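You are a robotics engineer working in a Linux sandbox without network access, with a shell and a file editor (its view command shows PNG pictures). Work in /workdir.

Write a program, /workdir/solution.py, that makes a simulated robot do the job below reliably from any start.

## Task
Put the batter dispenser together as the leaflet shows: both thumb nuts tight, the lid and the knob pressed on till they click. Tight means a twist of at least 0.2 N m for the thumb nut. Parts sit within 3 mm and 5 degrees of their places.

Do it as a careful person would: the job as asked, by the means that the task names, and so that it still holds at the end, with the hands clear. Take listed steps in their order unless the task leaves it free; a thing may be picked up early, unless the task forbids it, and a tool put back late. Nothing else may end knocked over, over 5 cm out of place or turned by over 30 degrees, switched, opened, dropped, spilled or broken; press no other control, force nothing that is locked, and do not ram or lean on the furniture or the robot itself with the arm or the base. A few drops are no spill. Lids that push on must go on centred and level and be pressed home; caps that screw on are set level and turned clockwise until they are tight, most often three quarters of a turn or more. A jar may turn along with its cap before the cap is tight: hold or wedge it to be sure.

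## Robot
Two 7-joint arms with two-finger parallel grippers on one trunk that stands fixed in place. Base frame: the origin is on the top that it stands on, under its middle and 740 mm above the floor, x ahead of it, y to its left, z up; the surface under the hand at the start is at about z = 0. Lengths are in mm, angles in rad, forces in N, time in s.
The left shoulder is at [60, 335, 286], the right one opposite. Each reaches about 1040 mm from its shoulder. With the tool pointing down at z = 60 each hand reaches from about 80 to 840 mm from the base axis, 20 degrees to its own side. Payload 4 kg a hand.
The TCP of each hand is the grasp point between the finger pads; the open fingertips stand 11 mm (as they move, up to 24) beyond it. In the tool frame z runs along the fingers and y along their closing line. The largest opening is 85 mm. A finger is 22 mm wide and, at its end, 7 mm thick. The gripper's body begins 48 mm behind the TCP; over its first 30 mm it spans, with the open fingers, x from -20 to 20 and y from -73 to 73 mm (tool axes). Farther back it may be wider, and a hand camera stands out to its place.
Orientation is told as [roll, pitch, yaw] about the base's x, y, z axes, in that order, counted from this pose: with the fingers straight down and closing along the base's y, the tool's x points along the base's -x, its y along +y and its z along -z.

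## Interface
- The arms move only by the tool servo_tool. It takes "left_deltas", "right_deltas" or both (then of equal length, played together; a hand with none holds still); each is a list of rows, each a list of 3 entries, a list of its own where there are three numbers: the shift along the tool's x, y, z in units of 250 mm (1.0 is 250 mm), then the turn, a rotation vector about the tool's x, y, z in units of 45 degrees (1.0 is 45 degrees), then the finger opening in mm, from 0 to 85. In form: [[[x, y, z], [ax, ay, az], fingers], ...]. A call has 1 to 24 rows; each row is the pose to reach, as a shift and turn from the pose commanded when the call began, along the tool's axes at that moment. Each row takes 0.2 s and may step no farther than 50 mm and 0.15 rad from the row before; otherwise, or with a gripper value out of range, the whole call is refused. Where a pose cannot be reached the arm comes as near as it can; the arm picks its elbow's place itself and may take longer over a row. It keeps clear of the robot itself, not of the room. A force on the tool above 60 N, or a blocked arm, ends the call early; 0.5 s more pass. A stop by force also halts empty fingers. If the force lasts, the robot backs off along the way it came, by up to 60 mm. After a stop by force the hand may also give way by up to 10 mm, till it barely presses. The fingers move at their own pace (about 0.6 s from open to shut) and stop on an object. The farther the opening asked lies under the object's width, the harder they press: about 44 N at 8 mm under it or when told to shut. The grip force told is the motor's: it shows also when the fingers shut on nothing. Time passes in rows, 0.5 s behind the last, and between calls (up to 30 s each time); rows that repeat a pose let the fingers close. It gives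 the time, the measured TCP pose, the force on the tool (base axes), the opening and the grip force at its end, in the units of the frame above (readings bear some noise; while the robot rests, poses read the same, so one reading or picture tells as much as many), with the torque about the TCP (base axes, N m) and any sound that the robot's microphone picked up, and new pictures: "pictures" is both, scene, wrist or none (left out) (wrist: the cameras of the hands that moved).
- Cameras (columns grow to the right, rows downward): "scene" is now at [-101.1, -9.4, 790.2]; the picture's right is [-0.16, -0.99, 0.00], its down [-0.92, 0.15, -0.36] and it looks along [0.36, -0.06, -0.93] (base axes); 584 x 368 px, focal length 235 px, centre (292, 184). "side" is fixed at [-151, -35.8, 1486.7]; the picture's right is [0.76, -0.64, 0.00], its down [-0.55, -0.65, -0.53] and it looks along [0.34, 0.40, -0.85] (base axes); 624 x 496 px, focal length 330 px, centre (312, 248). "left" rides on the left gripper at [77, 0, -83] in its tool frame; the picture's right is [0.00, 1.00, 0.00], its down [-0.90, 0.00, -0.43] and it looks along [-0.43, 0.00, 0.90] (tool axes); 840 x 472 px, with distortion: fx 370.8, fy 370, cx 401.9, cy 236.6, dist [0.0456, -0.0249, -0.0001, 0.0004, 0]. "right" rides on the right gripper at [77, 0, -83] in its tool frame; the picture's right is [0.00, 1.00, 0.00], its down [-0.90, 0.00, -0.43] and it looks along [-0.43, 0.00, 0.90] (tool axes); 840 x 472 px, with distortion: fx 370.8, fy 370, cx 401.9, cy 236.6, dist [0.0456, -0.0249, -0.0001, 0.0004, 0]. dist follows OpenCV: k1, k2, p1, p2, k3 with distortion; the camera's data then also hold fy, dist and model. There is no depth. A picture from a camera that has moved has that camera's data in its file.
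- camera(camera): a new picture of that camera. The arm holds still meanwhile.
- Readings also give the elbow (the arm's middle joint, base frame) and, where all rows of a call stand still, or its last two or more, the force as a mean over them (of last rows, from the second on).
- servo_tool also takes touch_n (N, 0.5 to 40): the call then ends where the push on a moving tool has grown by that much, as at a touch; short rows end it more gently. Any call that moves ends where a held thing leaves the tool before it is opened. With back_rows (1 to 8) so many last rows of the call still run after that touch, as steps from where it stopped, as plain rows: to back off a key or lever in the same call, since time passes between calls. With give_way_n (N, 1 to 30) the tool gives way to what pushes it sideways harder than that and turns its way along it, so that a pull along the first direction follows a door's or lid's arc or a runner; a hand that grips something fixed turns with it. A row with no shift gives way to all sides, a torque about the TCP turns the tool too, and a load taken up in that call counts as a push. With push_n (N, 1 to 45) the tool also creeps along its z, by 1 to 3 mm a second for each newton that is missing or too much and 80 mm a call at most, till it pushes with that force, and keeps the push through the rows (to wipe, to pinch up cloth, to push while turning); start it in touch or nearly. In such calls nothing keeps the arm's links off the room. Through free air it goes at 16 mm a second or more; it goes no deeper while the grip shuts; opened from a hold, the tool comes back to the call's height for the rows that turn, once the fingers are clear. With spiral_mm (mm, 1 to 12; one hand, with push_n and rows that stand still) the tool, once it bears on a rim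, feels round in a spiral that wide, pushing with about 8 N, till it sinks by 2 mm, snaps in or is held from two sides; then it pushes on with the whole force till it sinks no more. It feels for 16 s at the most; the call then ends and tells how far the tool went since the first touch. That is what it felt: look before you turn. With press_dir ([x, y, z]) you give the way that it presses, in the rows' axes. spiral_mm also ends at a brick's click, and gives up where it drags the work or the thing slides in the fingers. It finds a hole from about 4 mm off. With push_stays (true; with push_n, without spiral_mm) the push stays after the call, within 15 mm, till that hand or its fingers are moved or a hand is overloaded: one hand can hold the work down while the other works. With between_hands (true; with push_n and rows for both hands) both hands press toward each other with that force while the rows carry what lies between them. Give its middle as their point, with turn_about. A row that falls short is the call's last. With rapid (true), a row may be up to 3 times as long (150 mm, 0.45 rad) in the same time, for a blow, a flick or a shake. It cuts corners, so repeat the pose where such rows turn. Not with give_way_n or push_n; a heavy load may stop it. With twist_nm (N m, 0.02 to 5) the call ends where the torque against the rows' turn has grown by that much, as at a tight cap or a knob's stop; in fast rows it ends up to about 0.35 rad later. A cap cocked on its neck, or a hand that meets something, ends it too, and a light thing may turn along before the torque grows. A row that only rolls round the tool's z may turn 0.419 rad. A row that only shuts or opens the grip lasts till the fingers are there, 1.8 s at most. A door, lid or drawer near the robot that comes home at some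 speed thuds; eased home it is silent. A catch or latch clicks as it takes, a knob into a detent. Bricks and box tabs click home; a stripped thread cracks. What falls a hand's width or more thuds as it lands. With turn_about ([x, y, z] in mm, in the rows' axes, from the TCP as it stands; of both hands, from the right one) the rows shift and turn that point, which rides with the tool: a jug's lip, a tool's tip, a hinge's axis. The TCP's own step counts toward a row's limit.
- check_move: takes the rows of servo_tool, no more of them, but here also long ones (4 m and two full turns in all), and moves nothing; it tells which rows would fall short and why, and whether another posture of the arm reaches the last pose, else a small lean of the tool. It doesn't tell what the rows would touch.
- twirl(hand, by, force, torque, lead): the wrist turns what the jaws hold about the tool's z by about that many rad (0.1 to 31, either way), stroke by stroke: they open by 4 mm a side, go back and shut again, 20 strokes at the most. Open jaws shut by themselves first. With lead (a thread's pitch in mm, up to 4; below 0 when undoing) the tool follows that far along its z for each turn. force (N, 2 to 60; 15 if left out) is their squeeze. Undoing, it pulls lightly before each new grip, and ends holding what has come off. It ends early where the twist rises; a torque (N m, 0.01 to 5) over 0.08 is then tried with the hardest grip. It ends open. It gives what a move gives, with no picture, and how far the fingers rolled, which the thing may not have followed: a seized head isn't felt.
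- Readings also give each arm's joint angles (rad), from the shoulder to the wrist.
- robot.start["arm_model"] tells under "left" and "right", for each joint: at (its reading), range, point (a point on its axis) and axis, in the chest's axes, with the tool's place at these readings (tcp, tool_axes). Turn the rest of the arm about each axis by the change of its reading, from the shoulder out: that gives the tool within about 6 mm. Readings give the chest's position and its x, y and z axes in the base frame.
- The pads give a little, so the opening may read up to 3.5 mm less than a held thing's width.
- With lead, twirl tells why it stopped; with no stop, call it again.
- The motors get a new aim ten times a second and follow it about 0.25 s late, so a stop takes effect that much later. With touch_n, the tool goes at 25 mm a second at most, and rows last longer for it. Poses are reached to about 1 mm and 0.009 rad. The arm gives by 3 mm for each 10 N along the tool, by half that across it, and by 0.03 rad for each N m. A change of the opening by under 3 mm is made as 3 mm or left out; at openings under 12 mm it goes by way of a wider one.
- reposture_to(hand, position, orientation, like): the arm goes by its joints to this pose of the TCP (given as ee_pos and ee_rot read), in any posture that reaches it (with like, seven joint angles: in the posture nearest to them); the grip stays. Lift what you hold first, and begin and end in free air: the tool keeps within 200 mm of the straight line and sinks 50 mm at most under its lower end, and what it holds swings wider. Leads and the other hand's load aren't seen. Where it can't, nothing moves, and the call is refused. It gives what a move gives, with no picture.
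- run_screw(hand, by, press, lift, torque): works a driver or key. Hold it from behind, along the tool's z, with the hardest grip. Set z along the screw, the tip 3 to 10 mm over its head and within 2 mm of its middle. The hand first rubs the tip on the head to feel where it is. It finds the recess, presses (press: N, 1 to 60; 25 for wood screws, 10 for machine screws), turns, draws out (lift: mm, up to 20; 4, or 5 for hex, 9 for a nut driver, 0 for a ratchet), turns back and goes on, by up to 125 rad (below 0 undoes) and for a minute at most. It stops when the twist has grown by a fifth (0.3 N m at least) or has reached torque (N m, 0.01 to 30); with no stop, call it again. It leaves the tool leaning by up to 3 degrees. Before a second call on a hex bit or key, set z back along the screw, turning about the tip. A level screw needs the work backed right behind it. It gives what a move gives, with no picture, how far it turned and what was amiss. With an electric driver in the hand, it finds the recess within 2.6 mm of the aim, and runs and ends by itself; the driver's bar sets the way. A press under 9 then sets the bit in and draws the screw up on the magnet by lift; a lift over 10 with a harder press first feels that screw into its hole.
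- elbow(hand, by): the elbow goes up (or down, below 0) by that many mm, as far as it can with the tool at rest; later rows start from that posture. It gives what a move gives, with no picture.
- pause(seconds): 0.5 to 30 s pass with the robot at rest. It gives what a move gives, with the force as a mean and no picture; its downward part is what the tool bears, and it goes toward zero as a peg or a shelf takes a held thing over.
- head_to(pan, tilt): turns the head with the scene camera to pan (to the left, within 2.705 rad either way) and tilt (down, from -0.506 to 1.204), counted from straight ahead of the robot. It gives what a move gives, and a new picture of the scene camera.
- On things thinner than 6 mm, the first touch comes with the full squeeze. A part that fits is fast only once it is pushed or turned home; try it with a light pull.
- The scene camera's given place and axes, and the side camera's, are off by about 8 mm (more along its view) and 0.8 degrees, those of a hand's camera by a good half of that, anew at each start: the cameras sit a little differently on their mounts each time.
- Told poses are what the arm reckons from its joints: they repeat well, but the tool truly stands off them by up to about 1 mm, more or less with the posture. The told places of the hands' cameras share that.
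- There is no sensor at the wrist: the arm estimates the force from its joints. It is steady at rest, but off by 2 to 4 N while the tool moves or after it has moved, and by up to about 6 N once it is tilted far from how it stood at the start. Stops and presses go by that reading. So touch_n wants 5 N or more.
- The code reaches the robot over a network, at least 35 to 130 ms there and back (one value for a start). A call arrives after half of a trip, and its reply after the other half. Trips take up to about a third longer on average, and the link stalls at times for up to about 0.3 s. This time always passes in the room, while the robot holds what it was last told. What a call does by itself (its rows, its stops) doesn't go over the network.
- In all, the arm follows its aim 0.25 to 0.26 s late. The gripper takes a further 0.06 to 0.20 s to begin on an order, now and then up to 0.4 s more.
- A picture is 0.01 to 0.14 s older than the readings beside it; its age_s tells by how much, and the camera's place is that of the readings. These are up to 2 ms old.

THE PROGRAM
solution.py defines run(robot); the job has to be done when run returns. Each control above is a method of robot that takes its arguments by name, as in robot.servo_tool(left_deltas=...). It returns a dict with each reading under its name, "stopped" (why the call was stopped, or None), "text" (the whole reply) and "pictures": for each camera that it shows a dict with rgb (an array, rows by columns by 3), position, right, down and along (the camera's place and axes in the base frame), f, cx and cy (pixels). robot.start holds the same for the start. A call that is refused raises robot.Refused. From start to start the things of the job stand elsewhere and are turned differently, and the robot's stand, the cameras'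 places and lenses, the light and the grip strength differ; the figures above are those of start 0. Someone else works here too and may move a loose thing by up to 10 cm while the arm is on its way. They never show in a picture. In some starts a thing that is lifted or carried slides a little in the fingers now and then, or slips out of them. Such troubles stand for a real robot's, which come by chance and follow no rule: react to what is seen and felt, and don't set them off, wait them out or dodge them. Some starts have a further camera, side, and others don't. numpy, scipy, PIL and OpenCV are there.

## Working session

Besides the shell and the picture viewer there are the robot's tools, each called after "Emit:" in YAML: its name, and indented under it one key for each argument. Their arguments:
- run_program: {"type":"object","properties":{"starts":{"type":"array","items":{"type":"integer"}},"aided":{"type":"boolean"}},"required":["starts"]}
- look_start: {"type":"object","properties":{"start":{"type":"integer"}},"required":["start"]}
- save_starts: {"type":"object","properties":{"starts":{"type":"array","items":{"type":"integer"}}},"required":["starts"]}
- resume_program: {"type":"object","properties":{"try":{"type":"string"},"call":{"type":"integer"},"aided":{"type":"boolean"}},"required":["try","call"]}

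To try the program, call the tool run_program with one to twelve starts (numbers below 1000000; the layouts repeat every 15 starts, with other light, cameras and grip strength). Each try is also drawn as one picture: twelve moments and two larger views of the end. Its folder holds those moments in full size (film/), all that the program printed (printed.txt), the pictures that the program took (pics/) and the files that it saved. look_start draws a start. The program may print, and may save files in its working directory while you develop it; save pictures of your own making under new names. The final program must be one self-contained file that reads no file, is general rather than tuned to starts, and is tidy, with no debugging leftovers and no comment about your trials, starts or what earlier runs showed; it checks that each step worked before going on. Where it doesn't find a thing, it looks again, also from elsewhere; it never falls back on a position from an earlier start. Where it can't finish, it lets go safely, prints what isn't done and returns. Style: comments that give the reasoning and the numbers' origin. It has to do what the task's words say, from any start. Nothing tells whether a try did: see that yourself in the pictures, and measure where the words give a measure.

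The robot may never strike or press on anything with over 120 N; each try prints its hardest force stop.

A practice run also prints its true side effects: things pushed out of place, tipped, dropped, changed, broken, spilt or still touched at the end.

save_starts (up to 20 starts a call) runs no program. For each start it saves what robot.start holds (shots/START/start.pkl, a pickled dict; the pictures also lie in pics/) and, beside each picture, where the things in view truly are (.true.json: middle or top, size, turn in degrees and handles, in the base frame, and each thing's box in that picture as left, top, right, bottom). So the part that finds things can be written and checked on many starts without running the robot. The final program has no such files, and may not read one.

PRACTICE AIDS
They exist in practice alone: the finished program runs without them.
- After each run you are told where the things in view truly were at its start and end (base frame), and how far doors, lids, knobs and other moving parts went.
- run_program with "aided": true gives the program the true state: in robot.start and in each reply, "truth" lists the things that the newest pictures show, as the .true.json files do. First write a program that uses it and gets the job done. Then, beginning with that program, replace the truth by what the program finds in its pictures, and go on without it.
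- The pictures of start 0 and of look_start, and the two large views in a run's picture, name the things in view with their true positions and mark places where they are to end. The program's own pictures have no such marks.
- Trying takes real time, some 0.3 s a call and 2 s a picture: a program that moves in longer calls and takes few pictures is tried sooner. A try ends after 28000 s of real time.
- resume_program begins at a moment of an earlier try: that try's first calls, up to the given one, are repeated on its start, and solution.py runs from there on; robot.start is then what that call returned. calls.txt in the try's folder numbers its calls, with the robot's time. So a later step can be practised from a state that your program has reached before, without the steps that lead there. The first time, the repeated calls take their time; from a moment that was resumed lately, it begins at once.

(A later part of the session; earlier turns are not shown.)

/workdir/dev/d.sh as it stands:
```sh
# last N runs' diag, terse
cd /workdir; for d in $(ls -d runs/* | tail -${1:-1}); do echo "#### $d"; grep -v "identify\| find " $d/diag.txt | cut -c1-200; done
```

```bash
sh /workdir/dev/d.sh 4 | grep -v "confirm rod x3\|take rod\|sight_base\|^  File\|^    [a-z~ ]*[a-z~]" | cut -c1-170
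```

```text
#### runs/069_start143
== step 9 rod call 400 t 1157 real 0
   [403] confirm rod x2 sup 0.79/0.79 moved [-0.  -0.1  0.1] [0. 0. 0.] at [334.4 -34.6   0.1]  err [0.4 0.4 0.1]
   [409] took rod left lean 0 gap 7.2
   [411] FORCED DROP rod bottom 46 [ 9. 41.  0.]
== step 9 rod call 414 t 1177 real 11
   [420] slide rod x2 sup 0.21 moved [ 0.   0.  -0.1] [0. 0. 0.] at [332.1   9.6   2.3] tilt 86.7 err [-13.5  -5.4  -1.5] truetilt 87
   [420] slide rod x2 sup 0.21 moved [-0.  -0.  -0.4] [0. 0. 0.] at [334.6  10.8   2.5] tilt 86.7 err [-11.1  -4.3  -1.4] truetilt 87
   [420] slide rod x2 sup 0.25 moved [-0.  -0.   0.2] [0. 0. 0.] at [337.8  12.2   2.7] tilt 86.7 err [-7.8 -2.8 -1.2] truetilt 87
   [420] slide rod x2 sup 0.35 moved [0.  0.  1.3] [0. 0. 0.] at [341.6  14.    2.9] tilt 86.7 err [-4.1 -1.1 -0.9] truetilt 87
   [420] slide rod x2 sup 0.49 moved [-0.  -0.   2.5] [0. 0. 0.] at [345.4  15.7   3.2] tilt 86.7 err [-0.2  0.7 -0.7] truetilt 87
   [420] slide rod x2 sup 0.48 moved [-0.  -0.  -0.4] [0. 0. 0.] at [345.4  15.7   3.2] tilt 86.7 err [-0.2  0.7 -0.7] truetilt 87
   [420] slide rod x2 sup 0.37 moved [-0. -0.  0.] [0. 0. 0.] at [348.6  17.2   3.4] tilt 86.7 err [ 2.9  2.1 -0.5] truetilt 87
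   [420] slide rod x2 sup 0.37 moved [-0. -0. -3.] [0. 0. 0.] at [348.6  17.2   3.4] tilt 86.7 err [ 2.9  2.1 -0.5] truetilt 87
   [420] slide rod x2 sup 0.20 moved [-0.  -0.  -1.1] [0. 0. 0.] at [353.   19.2   3.7] tilt 86.7 err [ 7.4  4.1 -0.2] truetilt 87
   [420] slide rod x2 sup 0.18 moved [ 0.   0.  -1.2] [0. 0. 0.] at [355.6  20.4   3.8] tilt 86.7 err [10.   5.3 -0. ] truetilt 87
   [420] slide rod x2 sup 0.17 moved [ 0.  0. -1.] [0. 0. 0.] at [358.5  21.7   4. ] tilt 86.7 err [12.9  6.6  0.2] truetilt 87
   [420] slide rod x2 sup 0.17 moved [ 0.   0.  -0.5] [0. 0. 0.] at [361.8  23.2   4.2] tilt 86.7 err [16.1  8.1  0.4] truetilt 87
   [420] slide rod x2 sup 0.17 moved [-0.  -0.  -1.8] [0. 0. 0.] at [363.3  23.9   4.3] tilt 86.7 err [17.6  8.8  0.5] truetilt 87
   [420] slide rod x2 sup 0.22 moved [ 0.  -0.   0.8] [0. 0. 0.] at [462.2  69.2  10.6] tilt 93.3 err [-14.2  -5.7  -1.6] truetilt 87
   [420] slide rod x2 sup 0.23 moved [ 0.  -0.   0.4] [0. 0. 0.] at [465.3  70.6  10.8] tilt 93.3 err [-11.   -4.3  -1.4] truetilt 87
   [420] slide rod x2 sup 0.26 moved [-0.  -0.  -0.1] [0. 0. 0.] at [468.4  72.1  11. ] tilt 93.3 err [-7.9 -2.9 -1.2] truetilt 87
   [420] slide rod x2 sup 0.26 moved [ 0.  0. -1.] [0. 0. 0.] at [472.   73.7  11.2] tilt 93.3 err [-4.3 -1.2 -0.9] truetilt 87
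   [420] slide rod x2 sup 0.32 moved [ 0.  -0.  -0.3] [0. 0. 0.] at [474.1  74.7  11.3] tilt 93.3 err [-2.2 -0.3 -0.8] truetilt 87
   [420] slide rod x2 sup 0.37 moved [-0.  0.  0.] [0. 0. 0.] at [476.5  75.8  11.5] tilt 93.3 err [ 0.2  0.8 -0.6] truetilt 87
   [420] slide rod x2 sup 0.25 moved [ 0. -0. -0.] [0. 0. 0.] at [479.3  77.   11.7] tilt 93.3 err [ 3.   2.1 -0.5] truetilt 87
   [420] slide rod x2 sup 0.24 moved [0.  0.  2.8] [0. 0. 0.] at [479.4  77.1  11.7] tilt 93.3 err [ 3.1  2.2 -0.5] truetilt 87
   [420] slide rod x2 sup 0.30 moved [ 0.  -0.  -1.5] [0. 0. 0.] at [486.1  80.1  12.1] tilt 93.3 err [ 9.7  5.2 -0. ] truetilt 87
   [420] slide rod x2 sup 0.30 moved [-0.   0.   1.5] [0. 0. 0.] at [486.1  80.1  12.1] tilt 93.3 err [ 9.7  5.2 -0. ] truetilt 87
   [420] slide rod x2 sup 0.29 moved [-0.   0.   0.3] [0. 0. 0.] at [489.9  81.9  12.3] tilt 93.3 err [13.6  7.   0.2] truetilt 87
   [420] slide rod x2 sup 0.26 moved [-0.   0.  -0.2] [0. 0. 0.] at [493.1  83.3  12.5] tilt 93.3 err [16.7  8.4  0.4] truetilt 87
   [420] slide rod x2 sup 0.26 moved [-0.   0.   2.8] [0. 0. 0.] at [493.1  83.3  12.5] tilt 93.3 err [16.7  8.4  0.4] truetilt 87
   [420] slide rod x2 sup 0.50 moved [-0. -0. -0.] [0. 0. 0.] at [345.4  15.7   3.2] tilt 86.7 err [ 6.7  3.8 -0.2] truetilt 87
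   [420] slide rod x2 sup 0.11 moved [-0.  -0.   0.9] [0. 0. 0.] at [498.7  91.4   2.8] tilt 86.7 err [24.2 12.7 -1.1] truetilt 87
   [420] slide rod x2 sup 0.16 moved [-0.  -0.   2.8] [0. 0. 0.] at [494.4  89.1   3.1] tilt 86.7 err [19.9 10.4 -0.8] truetilt 87
   [420] slide rod x2 sup 0.20 moved [-0.  0.  3.] [0. 0. 0.] at [491.6  87.6   3.2] tilt 86.7 err [17.1  8.9 -0.6] truetilt 87
   [420] slide rod x2 sup 0.19 moved [-0. -0.  0.] [0. 0. 0.] at [491.6  87.6   3.2] tilt 86.7 err [17.1  8.9 -0.6] truetilt 87
   [420] slide rod x2 sup 0.27 moved [0. 0. 2.] [0. 0. 0.] at [487.2  85.3   3.5] tilt 86.7 err [12.7  6.6 -0.3] truetilt 87
   [420] slide rod x2 sup 0.26 moved [-0.  -0.  -0.9] [0. 0. 0.] at [487.1  85.2   3.5] tilt 86.7 err [12.6  6.6 -0.3] truetilt 87
   [420] slide rod x2 sup 0.22 moved [ 0.  -0.  -0.2] [0. 0. 0.] at [483.8  83.5   3.8] tilt 86.7 err [ 9.3  4.8 -0.1] truetilt 87
   [420] slide rod x2 sup 0.17 moved [-0.  -0.   0.9] [0. 0. 0.] at [480.2  81.6   4. ] tilt 86.7 err [5.7 2.9 0.1] truetilt 87
   [420] slide rod x2 sup 0.19 moved [-0.  -0.   0.5] [0. 0. 0.] at [477.9  80.4   4.1] tilt 86.7 err [3.4 1.7 0.3] truetilt 87
   [420] slide rod x2 sup 0.22 moved [-0.  -0.   1.1] [0. 0. 0.] at [474.7  78.7   4.3] tilt 86.7 err [0.2 0.  0.5] truetilt 87
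   [420] slide rod x2 sup 0.22 moved [ 0.   0.  -1.9] [0. 0. 0.] at [474.7  78.7   4.3] tilt 86.7 err [0.2 0.  0.5] truetilt 87
   [420] slide rod x2 sup 0.20 moved [-0.  -0.   0.9] [0. 0. 0.] at [469.6  76.    4.7] tilt 86.7 err [-4.9 -2.7  0.8] truetilt 87
   [420] slide rod x2 sup 0.20 moved [ 0.   0.  -0.3] [0. 0. 0.] at [468.1  75.1   4.8] tilt 86.7 err [-6.5 -3.5  0.9] truetilt 87
   [420] slide rod x2 sup 0.13 moved [-0.   0.  -2.2] [0. 0. 0.] at [370.6  23.5  11.1] tilt 93.3 err [23.1 12.1 -1. ] truetilt 87
   [420] slide rod x2 sup 0.12 moved [ 0.  -0.  -3.4] [0. 0. 0.] at [366.9  21.5  11.4] tilt 93.3 err [19.4 10.2 -0.8] truetilt 87
   [420] slide rod x2 sup 0.14 moved [-0.   0.  -2.7] [0. 0. 0.] at [364.9  20.4  11.5] tilt 93.3 err [17.4  9.1 -0.6] truetilt 87
   [420] slide rod x2 sup 0.13 moved [-0.  -0.  -0.7] [0. 0. 0.] at [364.   20.   11.6] tilt 93.3 err [16.5  8.6 -0.6] truetilt 87
   [420] slide rod x2 sup 0.14 moved [-0.   0.  -0.5] [0. 0. 0.] at [361.5  18.7  11.7] tilt 93.3 err [14.   7.3 -0.4] truetilt 87
   [420] slide rod x2 sup 0.13 moved [ 0.  -0.  -0.9] [0. 0. 0.] at [358.5  17.   11.9] tilt 93.3 err [11.   5.7 -0.2] truetilt 87
   [420] slide rod x2 sup 0.19 moved [ 0.  -0.  -1.5] [0. 0. 0.] at [355.3  15.4  12.1] tilt 93.3 err [ 7.8  4.  -0. ] truetilt 87
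   [420] slide rod x2 sup 0.21 moved [ 0.  -0.  -0.5] [0. 0. 0.] at [353.6  14.4  12.3] tilt 93.3 err [6.1 3.1 0.1] truetilt 87
   [420] slide rod x2 sup 0.25 moved [ 0.  -0.  -0.6] [0. 0. 0.] at [350.8  13.   12.4] tilt 93.3 err [3.3 1.7 0.3] truetilt 87
   [420] slide rod x2 sup 0.30 moved [ 0.   0.  -1.8] [0. 0. 0.] at [347.1  11.   12.7] tilt 93.3 err [-0.4 -0.3  0.5] truetilt 87
   [420] slide rod x2 sup 0.29 moved [-0.   0.   1.2] [0. 0. 0.] at [347.1  11.   12.7] tilt 93.3 err [-0.4 -0.3  0.5] truetilt 87
   [420] slide rod x2 sup 0.23 moved [ 0. -0. -0.] [0. 0. 0.] at [343.4   9.1  12.9] tilt 93.3 err [-4.1 -2.3  0.8] truetilt 87
   [420] slide rod x2 sup 0.18 moved [ 0.  -0.  -2.2] [0. 0. 0.] at [338.9   6.6  13.2] tilt 93.3 err [-8.6 -4.7  1.1] truetilt 87
   [420] slide rod x2 sup 0.51 moved [-0.   0.  -0.2] [0. 0. 0.] at [346.9  10.9  12.7] tilt 93.3 err [6.2 3.2 0.1] truetilt 87
   [420] slide rod x2 sup 0.10 moved [0.  0.  3.1] [0. 0. 0.] at [500.6  92.4   3.1] tilt 86.7 err [26.1 13.6 -0.8] truetilt 87
   [420] slide rod x2 sup 0.11 moved [0.  0.  2.1] [0. 0. 0.] at [498.9  91.5   3.2] tilt 86.7 err [24.4 12.7 -0.7] truetilt 87
   [420] slide rod x2 sup 0.13 moved [0.  0.  2.8] [0. 0. 0.] at [495.6  89.7   3.4] tilt 86.7 err [21.2 10.9 -0.4] truetilt 87
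   [420] slide rod x2 sup 0.13 moved [0.  0.  2.4] [0. 0. 0.] at [493.3  88.5   3.6] tilt 86.7 err [18.8  9.7 -0.3] truetilt 87
   [420] slide rod x2 sup 0.20 moved [0.  0.  1.2] [0. 0. 0.] at [491.7  87.7   3.7] tilt 86.7 err [17.3  8.9 -0.2] truetilt 87
   [420] slide rod x2 sup 0.26 moved [0.  0.  3.1] [0. 0. 0.] at [487.4  85.3   4. ] tilt 86.7 err [12.9  6.6  0.1] truetilt 87
   [420] slide rod x2 sup 0.26 moved [-0.  -0.   0.1] [0. 0. 0.] at [487.3  85.3   4. ] tilt 86.7 err [12.9  6.5  0.1] truetilt 87
   [420] slide rod x2 sup 0.21 moved [0.  0.  1.1] [0. 0. 0.] at [483.8  83.5   4.2] tilt 86.7 err [9.4 4.7 0.3] truetilt 87
   [420] slide rod x2 sup 0.20 moved [ 0.   0.  -1.9] [0. 0. 0.] at [483.9  83.5   4.2] tilt 86.7 err [9.4 4.7 0.3] truetilt 87
   [420] slide rod x2 sup 0.17 moved [0.  0.  1.8] [0. 0. 0.] at [477.9  80.3   4.6] tilt 86.7 err [3.5 1.5 0.7] truetilt 87
   [420] slide rod x2 sup 0.17 moved [ 0.  0. -1.] [0. 0. 0.] at [477.8  80.2   4.6] tilt 86.7 err [3.3 1.5 0.7] truetilt 87
   [420] slide rod x2 sup 0.22 moved [ 0.   0.  -0.7] [0. 0. 0.] at [474.9  78.7   4.8] tilt 86.7 err [ 0.4 -0.1  0.9] truetilt 87
   [420] slide rod x2 sup 0.18 moved [-0.  -0.  -1.5] [0. 0. 0.] at [472.9  77.6   4.9] tilt 86.7 err [-1.5 -1.1  1. ] truetilt 87
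   [420] slide rod x2 sup 0.10 moved [ 0.  -0.  -3.1] [0. 0. 0.] at [373.7  24.8  11.4] tilt 93.3 err [26.1 13.6 -0.8] truetilt 87
   [420] slide rod x2 sup 0.12 moved [ 0.  -0.  -3.3] [0. 0. 0.] at [370.9  23.3  11.6] tilt 93.3 err [23.3 12.1 -0.6] truetilt 87
   [420] slide rod x2 sup 0.12 moved [ 0.   0.  -3.4] [0. 0. 0.] at [368.1  21.9  11.7] tilt 93.3 err [20.6 10.6 -0.4] truetilt 87
   [420] slide rod x2 sup 0.13 moved [-0.   0.  -3.7] [0. 0. 0.] at [365.2  20.3  11.9] tilt 93.3 err [17.7  9.1 -0.2] truetilt 87
   [420] slide rod x2 sup 0.13 moved [ 0.  -0.  -3.1] [0. 0. 0.] at [363.1  19.2  12.1] tilt 93.3 err [15.6  8.  -0.1] truetilt 87
   [420] slide rod x2 sup 0.14 moved [ 0.   0.  -1.9] [0. 0. 0.] at [361.5  18.3  12.2] tilt 93.3 err [14.   7.1  0. ] truetilt 87
   [420] slide rod x2 sup 0.14 moved [ 0.  -0.  -2.9] [0. 0. 0.] at [358.   16.5  12.4] tilt 93.3 err [10.5  5.3  0.3] truetilt 87
   [420] slide rod x2 sup 0.19 moved [ 0. -0. -2.] [0. 0. 0.] at [356.2  15.5  12.5] tilt 93.3 err [8.6 4.3 0.4] truetilt 87
   [420] slide rod x2 sup 0.18 moved [-0.  -0.   0.6] [0. 0. 0.] at [355.8  15.3  12.6] tilt 93.3 err [8.3 4.1 0.4] truetilt 87
   [420] slide rod x2 sup 0.24 moved [ 0.  -0.  -1.8] [0. 0. 0.] at [351.1  12.8  12.9] tilt 93.3 err [3.5 1.5 0.7] truetilt 87
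   [420] slide rod x2 sup 0.23 moved [-0.   0.   0.8] [0. 0. 0.] at [350.7  12.5  12.9] tilt 93.3 err [3.1 1.3 0.7] truetilt 87
   [420] slide rod x2 sup 0.28 moved [ 0.  -0.  -0.1] [0. 0. 0.] at [347.3  10.7  13.1] tilt 93.3 err [-0.3 -0.5  1. ] truetilt 87
   [420] slide rod x2 sup 0.28 moved [-0.   0.   2.9] [0. 0. 0.] at [347.2  10.7  13.1] tilt 93.3 err [-0.3 -0.5  1. ] truetilt 87
   [420] slide rod x2 sup 0.52 moved [-0.   0.  -0.2] [0. 0. 0.] at [347.1  10.6  13.1] tilt 93.3 err [6.3 3.  0.5] truetilt 87
   [420] slide rod x2 sup 0.19 moved [0.  0.  0.3] [0. 0. 0.] at [345.9 -12.1  39.5] tilt 103.1 err [ -8.5 -15.6  15.1] truetilt 87
   [420] slide rod x2 sup 0.17 moved [ 0.  -0.   1.2] [0. 0. 0.] at [349.   -9.8  38.6] tilt 103.1 err [ -5.4 -13.4  14.2] truetilt 87
   [420] slide rod x2 sup 0.20 moved [-0.   0.   2.2] [0. 0. 0.] at [352.1  -7.5  37.7] tilt 103.1 err [ -2.3 -11.1  13.3] truetilt 87
   [420] slide rod x2 sup 0.21 moved [-0.   0.  -0.8] [0. 0. 0.] at [352.1  -7.5  37.7] tilt 103.1 err [ -2.3 -11.1  13.3] truetilt 87
   [420] slide rod x2 sup 0.22 moved [ 0.  -0.   0.2] [0. 0. 0.] at [355.3  -5.2  36.8] tilt 103.1 err [ 0.8 -8.8 12.4] truetilt 87
   [420] slide rod x2 sup 0.25 moved [-0.   0.   0.9] [0. 0. 0.] at [358.2  -3.1  35.9] tilt 103.1 err [ 3.8 -6.6 11.5] truetilt 87
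   [420] slide rod x2 sup 0.25 moved [ 0.  -0.  -0.1] [0. 0. 0.] at [359.8  -1.9  35.5] tilt 103.1 err [ 5.3 -5.5 11.1] truetilt 87
   [420] slide rod x2 sup 0.21 moved [ 0.  -0.   0.4] [0. 0. 0.] at [362.5   0.1  34.7] tilt 103.1 err [ 8.1 -3.4 10.3] truetilt 87
   [420] slide rod x2 sup 0.21 moved [ 0.   0.  -1.2] [0. 0. 0.] at [363.6   0.9  34.3] tilt 103.1 err [ 9.2 -2.7 10. ] truetilt 87
   [420] slide rod x2 sup 0.20 moved [-0.   0.  -1.3] [0. 0. 0.] at [365.9   2.6  33.7] tilt 103.1 err [11.4 -1.   9.3] truetilt 87
   [420] slide rod x2 sup 0.14 moved [ 0.  -0.  -1.5] [0. 0. 0.] at [368.1   4.2  33. ] tilt 103.1 err [13.7  0.6  8.7] truetilt 87
   [420] slide rod x2 sup 0.12 moved [-0.   0.  -1.4] [0. 0. 0.] at [370.5   6.   32.3] tilt 103.1 err [16.1  2.4  8. ] truetilt 87
   [420] slide rod x2 sup 0.10 moved [-0.   0.  -0.4] [0. 0. 0.] at [373.7   8.3  31.4] tilt 103.1 err [19.2  4.7  7.1] truetilt 87
   [420] slide rod x2 sup 0.23 moved [0.  0.  1.5] [0. 0. 0.] at [457.7  69.8   7.1] tilt 76.9 err [ -9.9 -16.6  15.5] truetilt 87
   [420] slide rod x2 sup 0.22 moved [0.  0.  1.2] [0. 0. 0.] at [460.3  71.7   6.4] tilt 76.9 err [ -7.3 -14.7  14.8] truetilt 87
   [420] slide rod x2 sup 0.20 moved [ 0.   0.  -0.5] [0. 0. 0.] at [463.9  74.4   5.3] tilt 76.9 err [ -3.6 -12.   13.7] truetilt 87
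   [420] slide rod x2 sup 0.21 moved [0.  0.  1.1] [0. 0. 0.] at [465.   75.2   5. ] tilt 76.9 err [ -2.5 -11.2  13.4] truetilt 87
   [420] slide rod x2 sup 0.17 moved [-0.  -0.   0.4] [0. 0. 0.] at [468.   77.3   4.2] tilt 76.9 err [ 0.4 -9.1 12.5] truetilt 87
   [420] slide rod x2 sup 0.20 moved [-0.   0.  -0.6] [0. 0. 0.] at [471.1  79.6   3.3] tilt 76.9 err [ 3.5 -6.8 11.6] truetilt 87
   [420] slide rod x2 sup 0.18 moved [ 0.  -0.  -1.3] [0. 0. 0.] at [473.9  81.7   2.4] tilt 76.9 err [ 6.4 -4.7 10.8] truetilt 87
   [420] slide rod x2 sup 0.19 moved [-0.  -0.  -1.1] [0. 0. 0.] at [476.2  83.4   1.8] tilt 76.9 err [ 8.6 -3.  10.1] truetilt 87
   [420] slide rod x2 sup 0.18 moved [0.  0.  0.2] [0. 0. 0.] at [477.5  84.3   1.4] tilt 76.9 err [ 9.9 -2.1  9.8] truetilt 87
   [420] slide rod x2 sup 0.19 moved [0.  0.  1.2] [0. 0. 0.] at [479.1  85.5   1. ] tilt 76.9 err [11.5 -1.   9.3] truetilt 87
   [420] slide rod x2 sup 0.17 moved [-0.  -0.  -1.5] [0. 0. 0.] at [483.5  88.8  -0.3] tilt 76.9 err [16.   2.3  8. ] truetilt 87
   [420] slide rod x2 sup 0.17 moved [-0.  -0.   1.5] [0. 0. 0.] at [483.6  88.8  -0.3] tilt 76.9 err [16.   2.3  8. ] truetilt 87
   [420] slide rod x2 sup 0.15 moved [-0.  -0.  -0.2] [0. 0. 0.] at [487.3  91.5  -1.4] tilt 76.9 err [19.7  5.1  6.9] truetilt 87
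   [420] slide rod x2 sup 0.29 moved [-0.   0.   0.2] [0. 0. 0.] at [358.3  -3.   35.9] tilt 103.1 err [ 9.9 -2.1  9.8] truetilt 87
   [420] slide rod x2 sup 0.21 moved [-0.   0.   0.8] [0. 0. 0.] at [495.6  63.8  39.4] tilt 103.1 err [17.7 -2.3 15. ] truetilt 87
   [420] slide rod x2 sup 0.23 moved [ 0.  -0.  -0.3] [0. 0. 0.] at [493.8  63.2  38.9] tilt 103.1 err [15.9 -2.9 14.6] truetilt 87
   [420] slide rod x2 sup 0.20 moved [-0.   0.   1.6] [0. 0. 0.] at [489.3  61.8  37.8] tilt 103.1 err [11.4 -4.3 13.5] truetilt 87
   [420] slide rod x2 sup 0.21 moved [ 0.  -0.   1.7] [0. 0. 0.] at [486.3  60.9  37.1] tilt 103.1 err [ 8.4 -5.2 12.8] truetilt 87
   [420] slide rod x2 sup 0.21 moved [-0.   0.   1.6] [0. 0. 0.] at [483.6  60.   36.5] tilt 103.1 err [ 5.8 -6.1 12.1] truetilt 87
< truncated lines 120-18277 >
...[436] slide rod x2 sup 0.20 moved [ 0. -0. -2.] [0. 0. 0.] at [370.8 -69.7  39. ] tilt 103.1 err [ -3.2 -26.5  14.6] truetilt 87
   [436] slide rod x2 sup 0.18 moved [-0.   0.  -0.9] [0. 0. 0.] at [372.1 -66.   38. ] tilt 103.1 err [ -1.9 -22.8  13.7] truetilt 87
   [436] slide rod x2 sup 0.17 moved [0.  0.  0.7] [0. 0. 0.] at [373.5 -61.8  37. ] tilt 103.1 err [ -0.5 -18.6  12.6] truetilt 87
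   [436] slide rod x2 sup 0.19 moved [-0. -0.  2.] [0. 0. 0.] at [374.9 -57.8  36. ] tilt 103.1 err [  0.9 -14.6  11.7] truetilt 87
   [436] slide rod x2 sup 0.21 moved [ 0.  -0.   0.5] [0. 0. 0.] at [375.4 -56.4  35.7] tilt 103.1 err [  1.4 -13.2  11.3] truetilt 87
   [436] slide rod x2 sup 0.26 moved [-0.   0.   2.8] [0. 0. 0.] at [377.1 -51.6  34.5] tilt 103.1 err [ 3.1 -8.3 10.1] truetilt 87
   [436] slide rod x2 sup 0.28 moved [ 0.  -0.   0.2] [0. 0. 0.] at [377.2 -51.1  34.4] tilt 103.1 err [ 3.2 -7.9 10. ] truetilt 87
   [436] slide rod x2 sup 0.28 moved [-0.  -0.   0.1] [0. 0. 0.] at [378.2 -48.5  33.7] tilt 103.1 err [ 4.2 -5.2  9.4] truetilt 87
   [436] slide rod x2 sup 0.27 moved [ 0.  -0.   1.1] [0. 0. 0.] at [379.4 -44.8  32.8] tilt 103.1 err [ 5.4 -1.6  8.5] truetilt 87
   [436] slide rod x2 sup 0.28 moved [-0. -0.  2.] [0. 0. 0.] at [380.7 -41.2  31.9] tilt 103.1 err [6.7 2.  7.6] truetilt 87
   [436] slide rod x2 sup 0.28 moved [ 0.  -0.  -0.8] [0. 0. 0.] at [380.7 -41.1  31.9] tilt 103.1 err [6.7 2.2 7.5] truetilt 87
   [436] slide rod x2 sup 0.19 moved [ 0.  -0.  -2.9] [0. 0. 0.] at [416.4  61.7   6.5] tilt 76.9 err [ -3.6 -27.5  14.9] truetilt 87
   [436] slide rod x2 sup 0.21 moved [-0.  -0.  -3.2] [0. 0. 0.] at [417.5  64.8   5.7] tilt 76.9 err [ -2.5 -24.5  14.1] truetilt 87
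   [436] slide rod x2 sup 0.21 moved [ 0.   0.  -0.5] [0. 0. 0.] at [417.6  65.    5.7] tilt 76.9 err [ -2.4 -24.2  14. ] truetilt 87
   [436] slide rod x2 sup 0.24 moved [ 0.   0.  -0.5] [0. 0. 0.] at [418.5  67.7   5. ] tilt 76.9 err [ -1.5 -21.5  13.4] truetilt 87
   [436] slide rod x2 sup 0.24 moved [ 0.   0.  -2.9] [0. 0. 0.] at [420.3  72.8   3.8] tilt 76.9 err [  0.3 -16.5  12.1] truetilt 87
   [436] slide rod x2 sup 0.24 moved [-0. -0. -1.] [0. 0. 0.] at [420.6  73.7   3.5] tilt 76.9 err [  0.6 -15.5  11.9] truetilt 87
   [436] slide rod x2 sup 0.25 moved [ 0.   0.  -0.3] [0. 0. 0.] at [421.4  75.9   3. ] tilt 76.9 err [  1.4 -13.3  11.4] truetilt 87
   [436] slide rod x2 sup 0.26 moved [ 0.  0. -3.] [0. 0. 0.] at [423.2  81.1   1.7] tilt 76.9 err [ 3.2 -8.1 10.1] truetilt 87
   [436] slide rod x2 sup 0.26 moved [-0.  -0.  -0.2] [0. 0. 0.] at [423.2  81.3   1.7] tilt 76.9 err [ 3.2 -7.9 10. ] truetilt 87
   [436] slide rod x2 sup 0.25 moved [-0.  -0.  -1.9] [0. 0. 0.] at [424.7  85.6   0.6] tilt 76.9 err [ 4.7 -3.6  9. ] truetilt 87
   [436] slide rod x2 sup 0.26 moved [ 0.   0.  -1.8] [0. 0. 0.] at [425.7  88.3  -0.1] tilt 76.9 err [ 5.7 -0.9  8.3] truetilt 87
   [436] slide rod x2 sup 0.27 moved [ 0.  -0.  -1.8] [0. 0. 0.] at [426.6  91.   -0.7] tilt 76.9 err [6.6 1.8 7.6] truetilt 87
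   [436] slide rod x2 sup 0.30 moved [-0.  -0.  -0.2] [0. 0. 0.] at [427.1  92.4  -1.1] tilt 76.9 err [7.1 3.1 7.3] truetilt 87
   [436] slide rod x2 sup 0.22 moved [-0.   0.   2.2] [0. 0. 0.] at [426.4  90.3  -0.6] tilt 76.9 err [ 3.9 -6.   9.5] truetilt 87
   [436] slide rod x2 sup 0.28 moved [-0.   0.  -0.9] [0. 0. 0.] at [428.2  94.6  -1.3] tilt 77.3 err [7.8 5.4 6.4] truetilt 87
   [436] slide rod x2 sup 0.27 moved [0.  0.  0.1] [0. 0. 0.] at [426.9  91.   -0.5] tilt 77.3 err [6.5 1.8 7.3] truetilt 87
   [436] slide rod x2 sup 0.27 moved [-0.  -0.  -2.8] [0. 0. 0.] at [426.8  90.8  -0.4] tilt 77.3 err [6.4 1.6 7.3] truetilt 87
   [436] slide rod x2 sup 0.24 moved [-0.  -0.   0.1] [0. 0. 0.] at [424.9  85.4   0.9] tilt 77.3 err [ 4.5 -3.8  8.6] truetilt 87
   [436] slide rod x2 sup 0.23 moved [ 0.   0.  -2.9] [0. 0. 0.] at [424.9  85.4   0.9] tilt 77.3 err [ 4.5 -3.8  8.6] truetilt 87
   [436] slide rod x2 sup 0.23 moved [ 0.   0.  -1.1] [0. 0. 0.] at [423.4  81.    1.9] tilt 77.3 err [ 2.9 -8.2  9.7] truetilt 87
   [436] slide rod x2 sup 0.24 moved [ 0.  -0.   1.1] [0. 0. 0.] at [421.7  76.2   3.1] tilt 77.3 err [  1.3 -13.   10.8] truetilt 87
   [436] slide rod x2 sup 0.24 moved [ 0.   0.  -1.7] [0. 0. 0.] at [421.6  76.1   3.1] tilt 77.3 err [  1.2 -13.1  10.9] truetilt 87
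   [436] slide rod x2 sup 0.24 moved [-0.  -0.  -2.3] [0. 0. 0.] at [420.8  73.9   3.6] tilt 77.3 err [  0.4 -15.3  11.4] truetilt 87
   [436] slide rod x2 sup 0.24 moved [-0.   0.   1.1] [0. 0. 0.] at [418.8  68.    5. ] tilt 77.3 err [ -1.7 -21.2  12.8] truetilt 87
   [436] slide rod x2 sup 0.23 moved [ 0.   0.  -1.5] [0. 0. 0.] at [418.6  67.6   5.1] tilt 77.3 err [ -1.8 -21.6  12.9] truetilt 87
   [436] slide rod x2 sup 0.22 moved [ 0.   0.  -1.6] [0. 0. 0.] at [417.7  64.9   5.7] tilt 77.3 err [ -2.7 -24.3  13.5] truetilt 87
   [436] slide rod x2 sup 0.19 moved [-0.  -0.  -1.6] [0. 0. 0.] at [416.7  62.2   6.4] tilt 77.3 err [ -3.7 -27.   14.2] truetilt 87
   [436] slide rod x2 sup 0.28 moved [ 0.  -0.   0.6] [0. 0. 0.] at [381.3 -38.1  30.3] tilt 102.7 err [7.7 5.1 6.5] truetilt 87
   [436] slide rod x2 sup 0.28 moved [ 0.  -0.   0.1] [0. 0. 0.] at [380.1 -41.3  31. ] tilt 102.7 err [6.5 1.9 7.3] truetilt 87
   [436] slide rod x2 sup 0.26 moved [-0.   0.  -0.6] [0. 0. 0.] at [378.9 -44.8  31.9] tilt 102.7 err [ 5.3 -1.5  8.1] truetilt 87
   [436] slide rod x2 sup 0.28 moved [-0.  -0.  -1.6] [0. 0. 0.] at [377.6 -48.4  32.7] tilt 102.7 err [ 4.  -5.2  9. ] truetilt 87
   [436] slide rod x2 sup 0.27 moved [-0.   0.   1.5] [0. 0. 0.] at [377.7 -48.3  32.7] tilt 102.7 err [ 4.1 -5.   8.9] truetilt 87
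   [436] slide rod x2 sup 0.24 moved [ 0.  -0.   1.2] [0. 0. 0.] at [376.6 -51.3  33.4] tilt 102.7 err [ 3.  -8.1  9.7] truetilt 87
   [436] slide rod x2 sup 0.19 moved [ 0.  -0.  -0.5] [0. 0. 0.] at [375.  -55.7  34.5] tilt 102.7 err [  1.4 -12.5  10.7] truetilt 87
   [436] slide rod x2 sup 0.19 moved [ 0.  -0.   1.8] [0. 0. 0.] at [374.8 -56.3  34.6] tilt 102.7 err [  1.2 -13.1  10.9] truetilt 87
   [436] slide rod x2 sup 0.16 moved [-0.   0.  -1.1] [0. 0. 0.] at [372.9 -61.8  35.9] tilt 102.7 err [ -0.7 -18.6  12.1] truetilt 87
   [436] slide rod x2 sup 0.17 moved [-0.   0.   1.8] [0. 0. 0.] at [372.9 -61.8  35.9] tilt 102.7 err [ -0.7 -18.6  12.2] truetilt 87
   [436] slide rod x2 sup 0.18 moved [0.  0.  0.3] [0. 0. 0.] at [371.4 -66.   36.9] tilt 102.7 err [ -2.2 -22.8  13.2] truetilt 87
   [436] slide rod x2 sup 0.19 moved [ 0.   0.  -0.8] [0. 0. 0.] at [370.1 -69.8  37.8] tilt 102.7 err [ -3.5 -26.5  14. ] truetilt 87
   [436] slide rod x2 sup 0.20 moved [ 0.  -0.   2.3] [0. 0. 0.] at [370.1 -69.6  37.8] tilt 102.7 err [ -3.5 -26.4  14. ] truetilt 87
   [436] slide rod x2 sup 0.23 moved [ 0.  -0.  -3.9] [0. 0. 0.] at [380.  -41.7  31.1] tilt 102.7 err [8.9 8.6 5.7] truetilt 87
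   [436] slide rod x2 sup 0.23 moved [ 0.   0.  -1.6] [0. 0. 0.] at [422.   87.1  -5.9] tilt 63.0 err [12.5  1.2 18.8] truetilt 87
   [436] slide rod x2 sup 0.25 moved [0.  0.  1.4] [0. 0. 0.] at [421.   81.8  -3.2] tilt 63.0 err [11.4 -4.1 21.5] truetilt 87
   [436] slide rod x2 sup 0.24 moved [ 0.  -0.  -1.6] [0. 0. 0.] at [421.   81.8  -3.2] tilt 63.0 err [11.4 -4.1 21.5] truetilt 87
   [436] slide rod x2 sup 0.23 moved [ 0.  -0.  -1.6] [0. 0. 0.] at [420.5  79.3  -1.8] tilt 63.0 err [10.9 -6.7 22.9] truetilt 87
   [436] slide rod x2 sup 0.23 moved [-0.   0.  -1.8] [0. 0. 0.] at [420.   76.8  -0.5] tilt 63.0 err [10.4 -9.1 24.1] truetilt 87
   [436] slide rod x2 sup 0.24 moved [ 0.  -0.   0.1] [0. 0. 0.] at [419.1  72.5   1.7] tilt 63.0 err [  9.6 -13.4  26.3] truetilt 87
   [436] slide rod x2 sup 0.27 moved [ 0.   0.  -0.1] [0. 0. 0.] at [418.6  70.    3. ] tilt 63.0 err [  9.1 -15.9  27.6] truetilt 87
   [436] slide rod x2 sup 0.27 moved [-0.  -0.  -3.1] [0. 0. 0.] at [418.6  70.1   3. ] tilt 63.0 err [  9.1 -15.9  27.6] truetilt 87
   [436] slide rod x2 sup 0.27 moved [-0.   0.   0.6] [0. 0. 0.] at [417.5  64.2   6. ] tilt 63.0 err [  7.9 -21.7  30.6] truetilt 87
   [436] slide rod x2 sup 0.27 moved [-0.   0.  -2.4] [0. 0. 0.] at [417.5  64.2   6. ] tilt 63.0 err [  7.9 -21.7  30.7] truetilt 87
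   [436] slide rod x2 sup 0.23 moved [-0.  -0.   0.8] [0. 0. 0.] at [416.4  58.8   8.8] tilt 63.0 err [  6.8 -27.1  33.5] truetilt 87
   [436] slide rod x2 sup 0.22 moved [-0.  -0.  -2.2] [0. 0. 0.] at [416.4  58.7   8.8] tilt 63.0 err [  6.8 -27.2  33.5] truetilt 87
   [436] slide rod x2 sup 0.24 moved [ 0.   0.  -2.4] [0. 0. 0.] at [415.9  56.3  10.1] tilt 63.0 err [  6.3 -29.6  34.8] truetilt 87
   [436] slide rod x2 sup 0.25 moved [-0.   0.   2.1] [0. 0. 0.] at [397.  -38.3  59.2] tilt 117.0 err [12.6  1.6 18.6] truetilt 87
   [436] slide rod x2 sup 0.22 moved [-0.  0. -0.] [0. 0. 0.] at [396.1 -42.8  61.5] tilt 117.0 err [11.7 -2.9 20.9] truetilt 87
   [436] slide rod x2 sup 0.24 moved [ 0.  0. -3.] [0. 0. 0.] at [395.1 -48.   64.2] tilt 117.0 err [10.6 -8.1 23.6] truetilt 87
   [436] slide rod x2 sup 0.23 moved [ 0. -0.  0.] [0. 0. 0.] at [395.1 -48.   64.2] tilt 117.0 err [10.6 -8.1 23.6] truetilt 87
   [436] slide rod x2 sup 0.23 moved [0.  0.  0.9] [0. 0. 0.] at [394.7 -49.9  65.2] tilt 117.0 err [10.3 -9.9 24.5] truetilt 87
   [436] slide rod x2 sup 0.24 moved [ 0.  -0.   0.4] [0. 0. 0.] at [394.1 -52.9  66.8] tilt 117.0 err [  9.7 -12.9  26.1] truetilt 87
   [436] slide rod x2 sup 0.24 moved [ 0.   0.  -1.4] [0. 0. 0.] at [393.3 -57.1  69. ] tilt 117.0 err [  8.8 -17.2  28.3] truetilt 87
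   [436] slide rod x2 sup 0.24 moved [ 0.  -0.   1.6] [0. 0. 0.] at [393.3 -57.1  69. ] tilt 117.0 err [  8.8 -17.2  28.3] truetilt 87
   [436] slide rod x2 sup 0.21 moved [-0.  -0.   3.1] [0. 0. 0.] at [393.  -58.4  69.6] tilt 117.0 err [  8.6 -18.5  29. ] truetilt 87
   [436] slide rod x2 sup 0.20 moved [ 0. -0.  2.] [0. 0. 0.] at [392.3 -62.   71.5] tilt 117.0 err [  7.8 -22.1  30.9] truetilt 87
   [436] slide rod x2 sup 0.21 moved [ 0.  0. -0.] [0. 0. 0.] at [391.4 -66.4  73.8] tilt 117.0 err [  7.  -26.5  33.1] truetilt 87
   [436] slide rod x2 sup 0.21 moved [-0.  -0.   2.1] [0. 0. 0.] at [391.3 -67.2  74.2] tilt 117.0 err [  6.8 -27.3  33.5] truetilt 87
   [436] slide rod x2 sup 0.22 moved [ 0.  -0.   2.3] [0. 0. 0.] at [390.8 -69.6  75.4] tilt 117.0 err [  6.3 -29.6  34.8] truetilt 87
   [436] slide rod x2 sup 0.35 moved [-0.  -0.   0.2] [0. 0. 0.] at [417.4  64.    6.1] tilt 63.0 err [  6.5 -28.6  34.2] truetilt 87
   [436] slide rod x2 sup 0.27 moved [-0.   0.   2.9] [0. 0. 0.] at [379.7 -51.3  38.8] tilt 103.1 err [ 5.6 -8.  14.5] truetilt 87
   [436] slide rod x2 sup 0.28 moved [ 0.  -0.   1.8] [0. 0. 0.] at [380.3 -49.5  38.4] tilt 103.1 err [ 6.2 -6.3 14. ] truetilt 87
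   [436] slide rod x2 sup 0.29 moved [ 0.  0. -1.] [0. 0. 0.] at [380.3 -49.4  38.3] tilt 103.1 err [ 6.3 -6.1 14. ] truetilt 87
   [436] slide rod x2 sup 0.28 moved [-0.   0.  -0.4] [0. 0. 0.] at [381.5 -46.   37.5] tilt 103.1 err [ 7.4 -2.8 13.2] truetilt 87
   [436] slide rod x2 sup 0.27 moved [-0.  -0.   2.6] [0. 0. 0.] at [383.4 -40.5  36.2] tilt 103.1 err [ 9.3  2.7 11.8] truetilt 87
   [436] slide rod x2 sup 0.28 moved [-0.   0.  -0.3] [0. 0. 0.] at [383.4 -40.5  36.2] tilt 103.1 err [ 9.3  2.8 11.8] truetilt 87
   [436] slide rod x2 sup 0.26 moved [ 0.   0.  -0.1] [0. 0. 0.] at [384.4 -37.5  35.4] tilt 103.1 err [10.4  5.8 11.1] truetilt 87
   [436] slide rod x2 sup 0.26 moved [ 0.  -0.  -2.9] [0. 0. 0.] at [384.5 -37.4  35.4] tilt 103.1 err [10.4  5.9 11. ] truetilt 87
   [436] slide rod x2 sup 0.23 moved [0.  0.  1.5] [0. 0. 0.] at [386.8 -30.6  33.7] tilt 103.1 err [12.8 12.7  9.3] truetilt 87
   [436] slide rod x2 sup 0.22 moved [ 0.  -0.   0.6] [0. 0. 0.] at [387.5 -28.6  33.2] tilt 103.1 err [13.5 14.7  8.9] truetilt 87
   [436] slide rod x2 sup 0.22 moved [ 0.  -0.   0.9] [0. 0. 0.] at [388.6 -25.5  32.5] tilt 103.1 err [14.5 17.7  8.1] truetilt 87
   [436] slide rod x2 sup 0.22 moved [ 0.  -0.  -1.9] [0. 0. 0.] at [388.6 -25.4  32.4] tilt 103.1 err [14.6 17.9  8.1] truetilt 87
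   [436] slide rod x2 sup 0.19 moved [-0.   0.  -0.6] [0. 0. 0.] at [390.  -21.4  31.5] tilt 103.1 err [15.9 21.8  7.1] truetilt 87
   [436] slide rod x2 sup 0.26 moved [-0.  -0.  -2.1] [0. 0. 0.] at [425.3  80.5   6.3] tilt 76.9 err [ 5.4 -8.8 14.6] truetilt 87
   [436] slide rod x2 sup 0.24 moved [-0.  -0.  -2.7] [0. 0. 0.] at [426.4  83.8   5.5] tilt 76.9 err [ 6.5 -5.5 13.8] truetilt 87
   [436] slide rod x2 sup 0.29 moved [-0.  -0.  -2.7] [0. 0. 0.] at [427.4  86.6   4.8] tilt 76.9 err [ 7.4 -2.7 13.2] truetilt 87
   [436] slide rod x2 sup 0.29 moved [-0.  -0.   0.3] [0. 0. 0.] at [427.4  86.6   4.8] tilt 76.9 err [ 7.4 -2.7 13.2] truetilt 87
   [436] slide rod x2 sup 0.28 moved [-0.   0.  -2.5] [0. 0. 0.] at [429.2  91.9   3.5] tilt 76.9 err [ 9.3  2.7 11.8] truetilt 87
   [436] slide rod x2 sup 0.28 moved [-0.  -0.   0.4] [0. 0. 0.] at [429.3  92.    3.4] tilt 76.9 err [ 9.3  2.7 11.8] truetilt 87
   [436] slide rod x2 sup 0.31 moved [-0. -0. -2.] [0. 0. 0.] at [431.   97.    2.2] tilt 76.9 err [11.1  7.7 10.6] truetilt 87
   [436] slide rod x2 sup 0.32 moved [0.  0.  0.4] [0. 0. 0.] at [431.2  97.5   2.1] tilt 76.9 err [11.2  8.2 10.5] truetilt 87
   [436] slide rod x2 sup 0.25 moved [-0.  -0.  -0.6] [0. 0. 0.] at [432.4 101.2   1.2] tilt 76.9 err [12.5 11.9  9.5] truetilt 87
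   [436] slide rod x2 sup 0.18 moved [-0.   0.  -2.1] [0. 0. 0.] at [433.9 105.3   0.2] tilt 76.9 err [13.9 16.   8.5] truetilt 87
   [436] slide rod x2 sup 0.19 moved [-0.  -0.   0.9] [0. 0. 0.] at [433.9 105.3   0.2] tilt 76.9 err [13.9 16.   8.5] truetilt 87
   [436] slide rod x2 sup 0.19 moved [-0.  -0.   2.8] [0. 0. 0.] at [434.2 106.3  -0.1] tilt 76.9 err [14.3 17.1  8.3] truetilt 87
   [436] slide rod x2 sup 0.18 moved [-0.  -0.   2.9] [0. 0. 0.] at [435.2 109.   -0.7] tilt 76.9 err [15.2 19.7  7.6] truetilt 87
   [436] slide rod x2 sup 0.26 moved [ 0.   0.  -2.2] [0. 0. 0.] at [431.9  99.5   1.6] tilt 76.9 err [ 9.5  3.2 11.7] truetilt 87
   [436] hunted rod [397.  22.   7.] tilt 86 err [ 0.4 -0.7 -1.3] truetilt 87
   [442] confirm rod x2 sup 0.65/0.66 moved [-0.1  0.7 -0. ] [-0.   0.   0.3] at [364.  -40.6   1.1] tilt 85.5 err [ 0.3 -0.  -1.3] truetilt 87
   [448] took rod left lean 46 gap 6.8
   [454] check_load rod x1 sup 0.65/0.64 moved [ 0.2 -0.   0.3] [-0.  -0.1  0. ] at [377.3 147.6 229.3]  err [1.5 2.2 0.3] truetilt 1
   [455] check_load rod x1 sup 0.64/0.65 moved [ 0.1 -0.  -0.1] [-0.  -0.1 -0. ] at [314.4 212.2 228.7]  err [ 1.4  2.5 -0.3]
   [458] check_load rod x1 sup 0.64/0.67 moved [ 0.2 -0.  -0.1] [-0.  -0.1 -0. ] at [330.6 166.6 185.8]  err [ 0.9  1.8 -0.2]
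   [465] NOTE stopped in row 2 (left hand): the force on the tool changed by as much as was asked | z 242.5 F [2.3, -0.3, 3.7] M [0.13, -0.09, 0.15] gap 6.8
   [465] set in, over seat by [-0.9  0.4 -0.2]
   [469] confirm rod x2 sup 0.64/0.54 moved [ 0.4 -1.7  0. ] [0. 0. 0.] at [331.8 165.2 106. ]  err [0.8 0.2 0. ] truetilt 1
```

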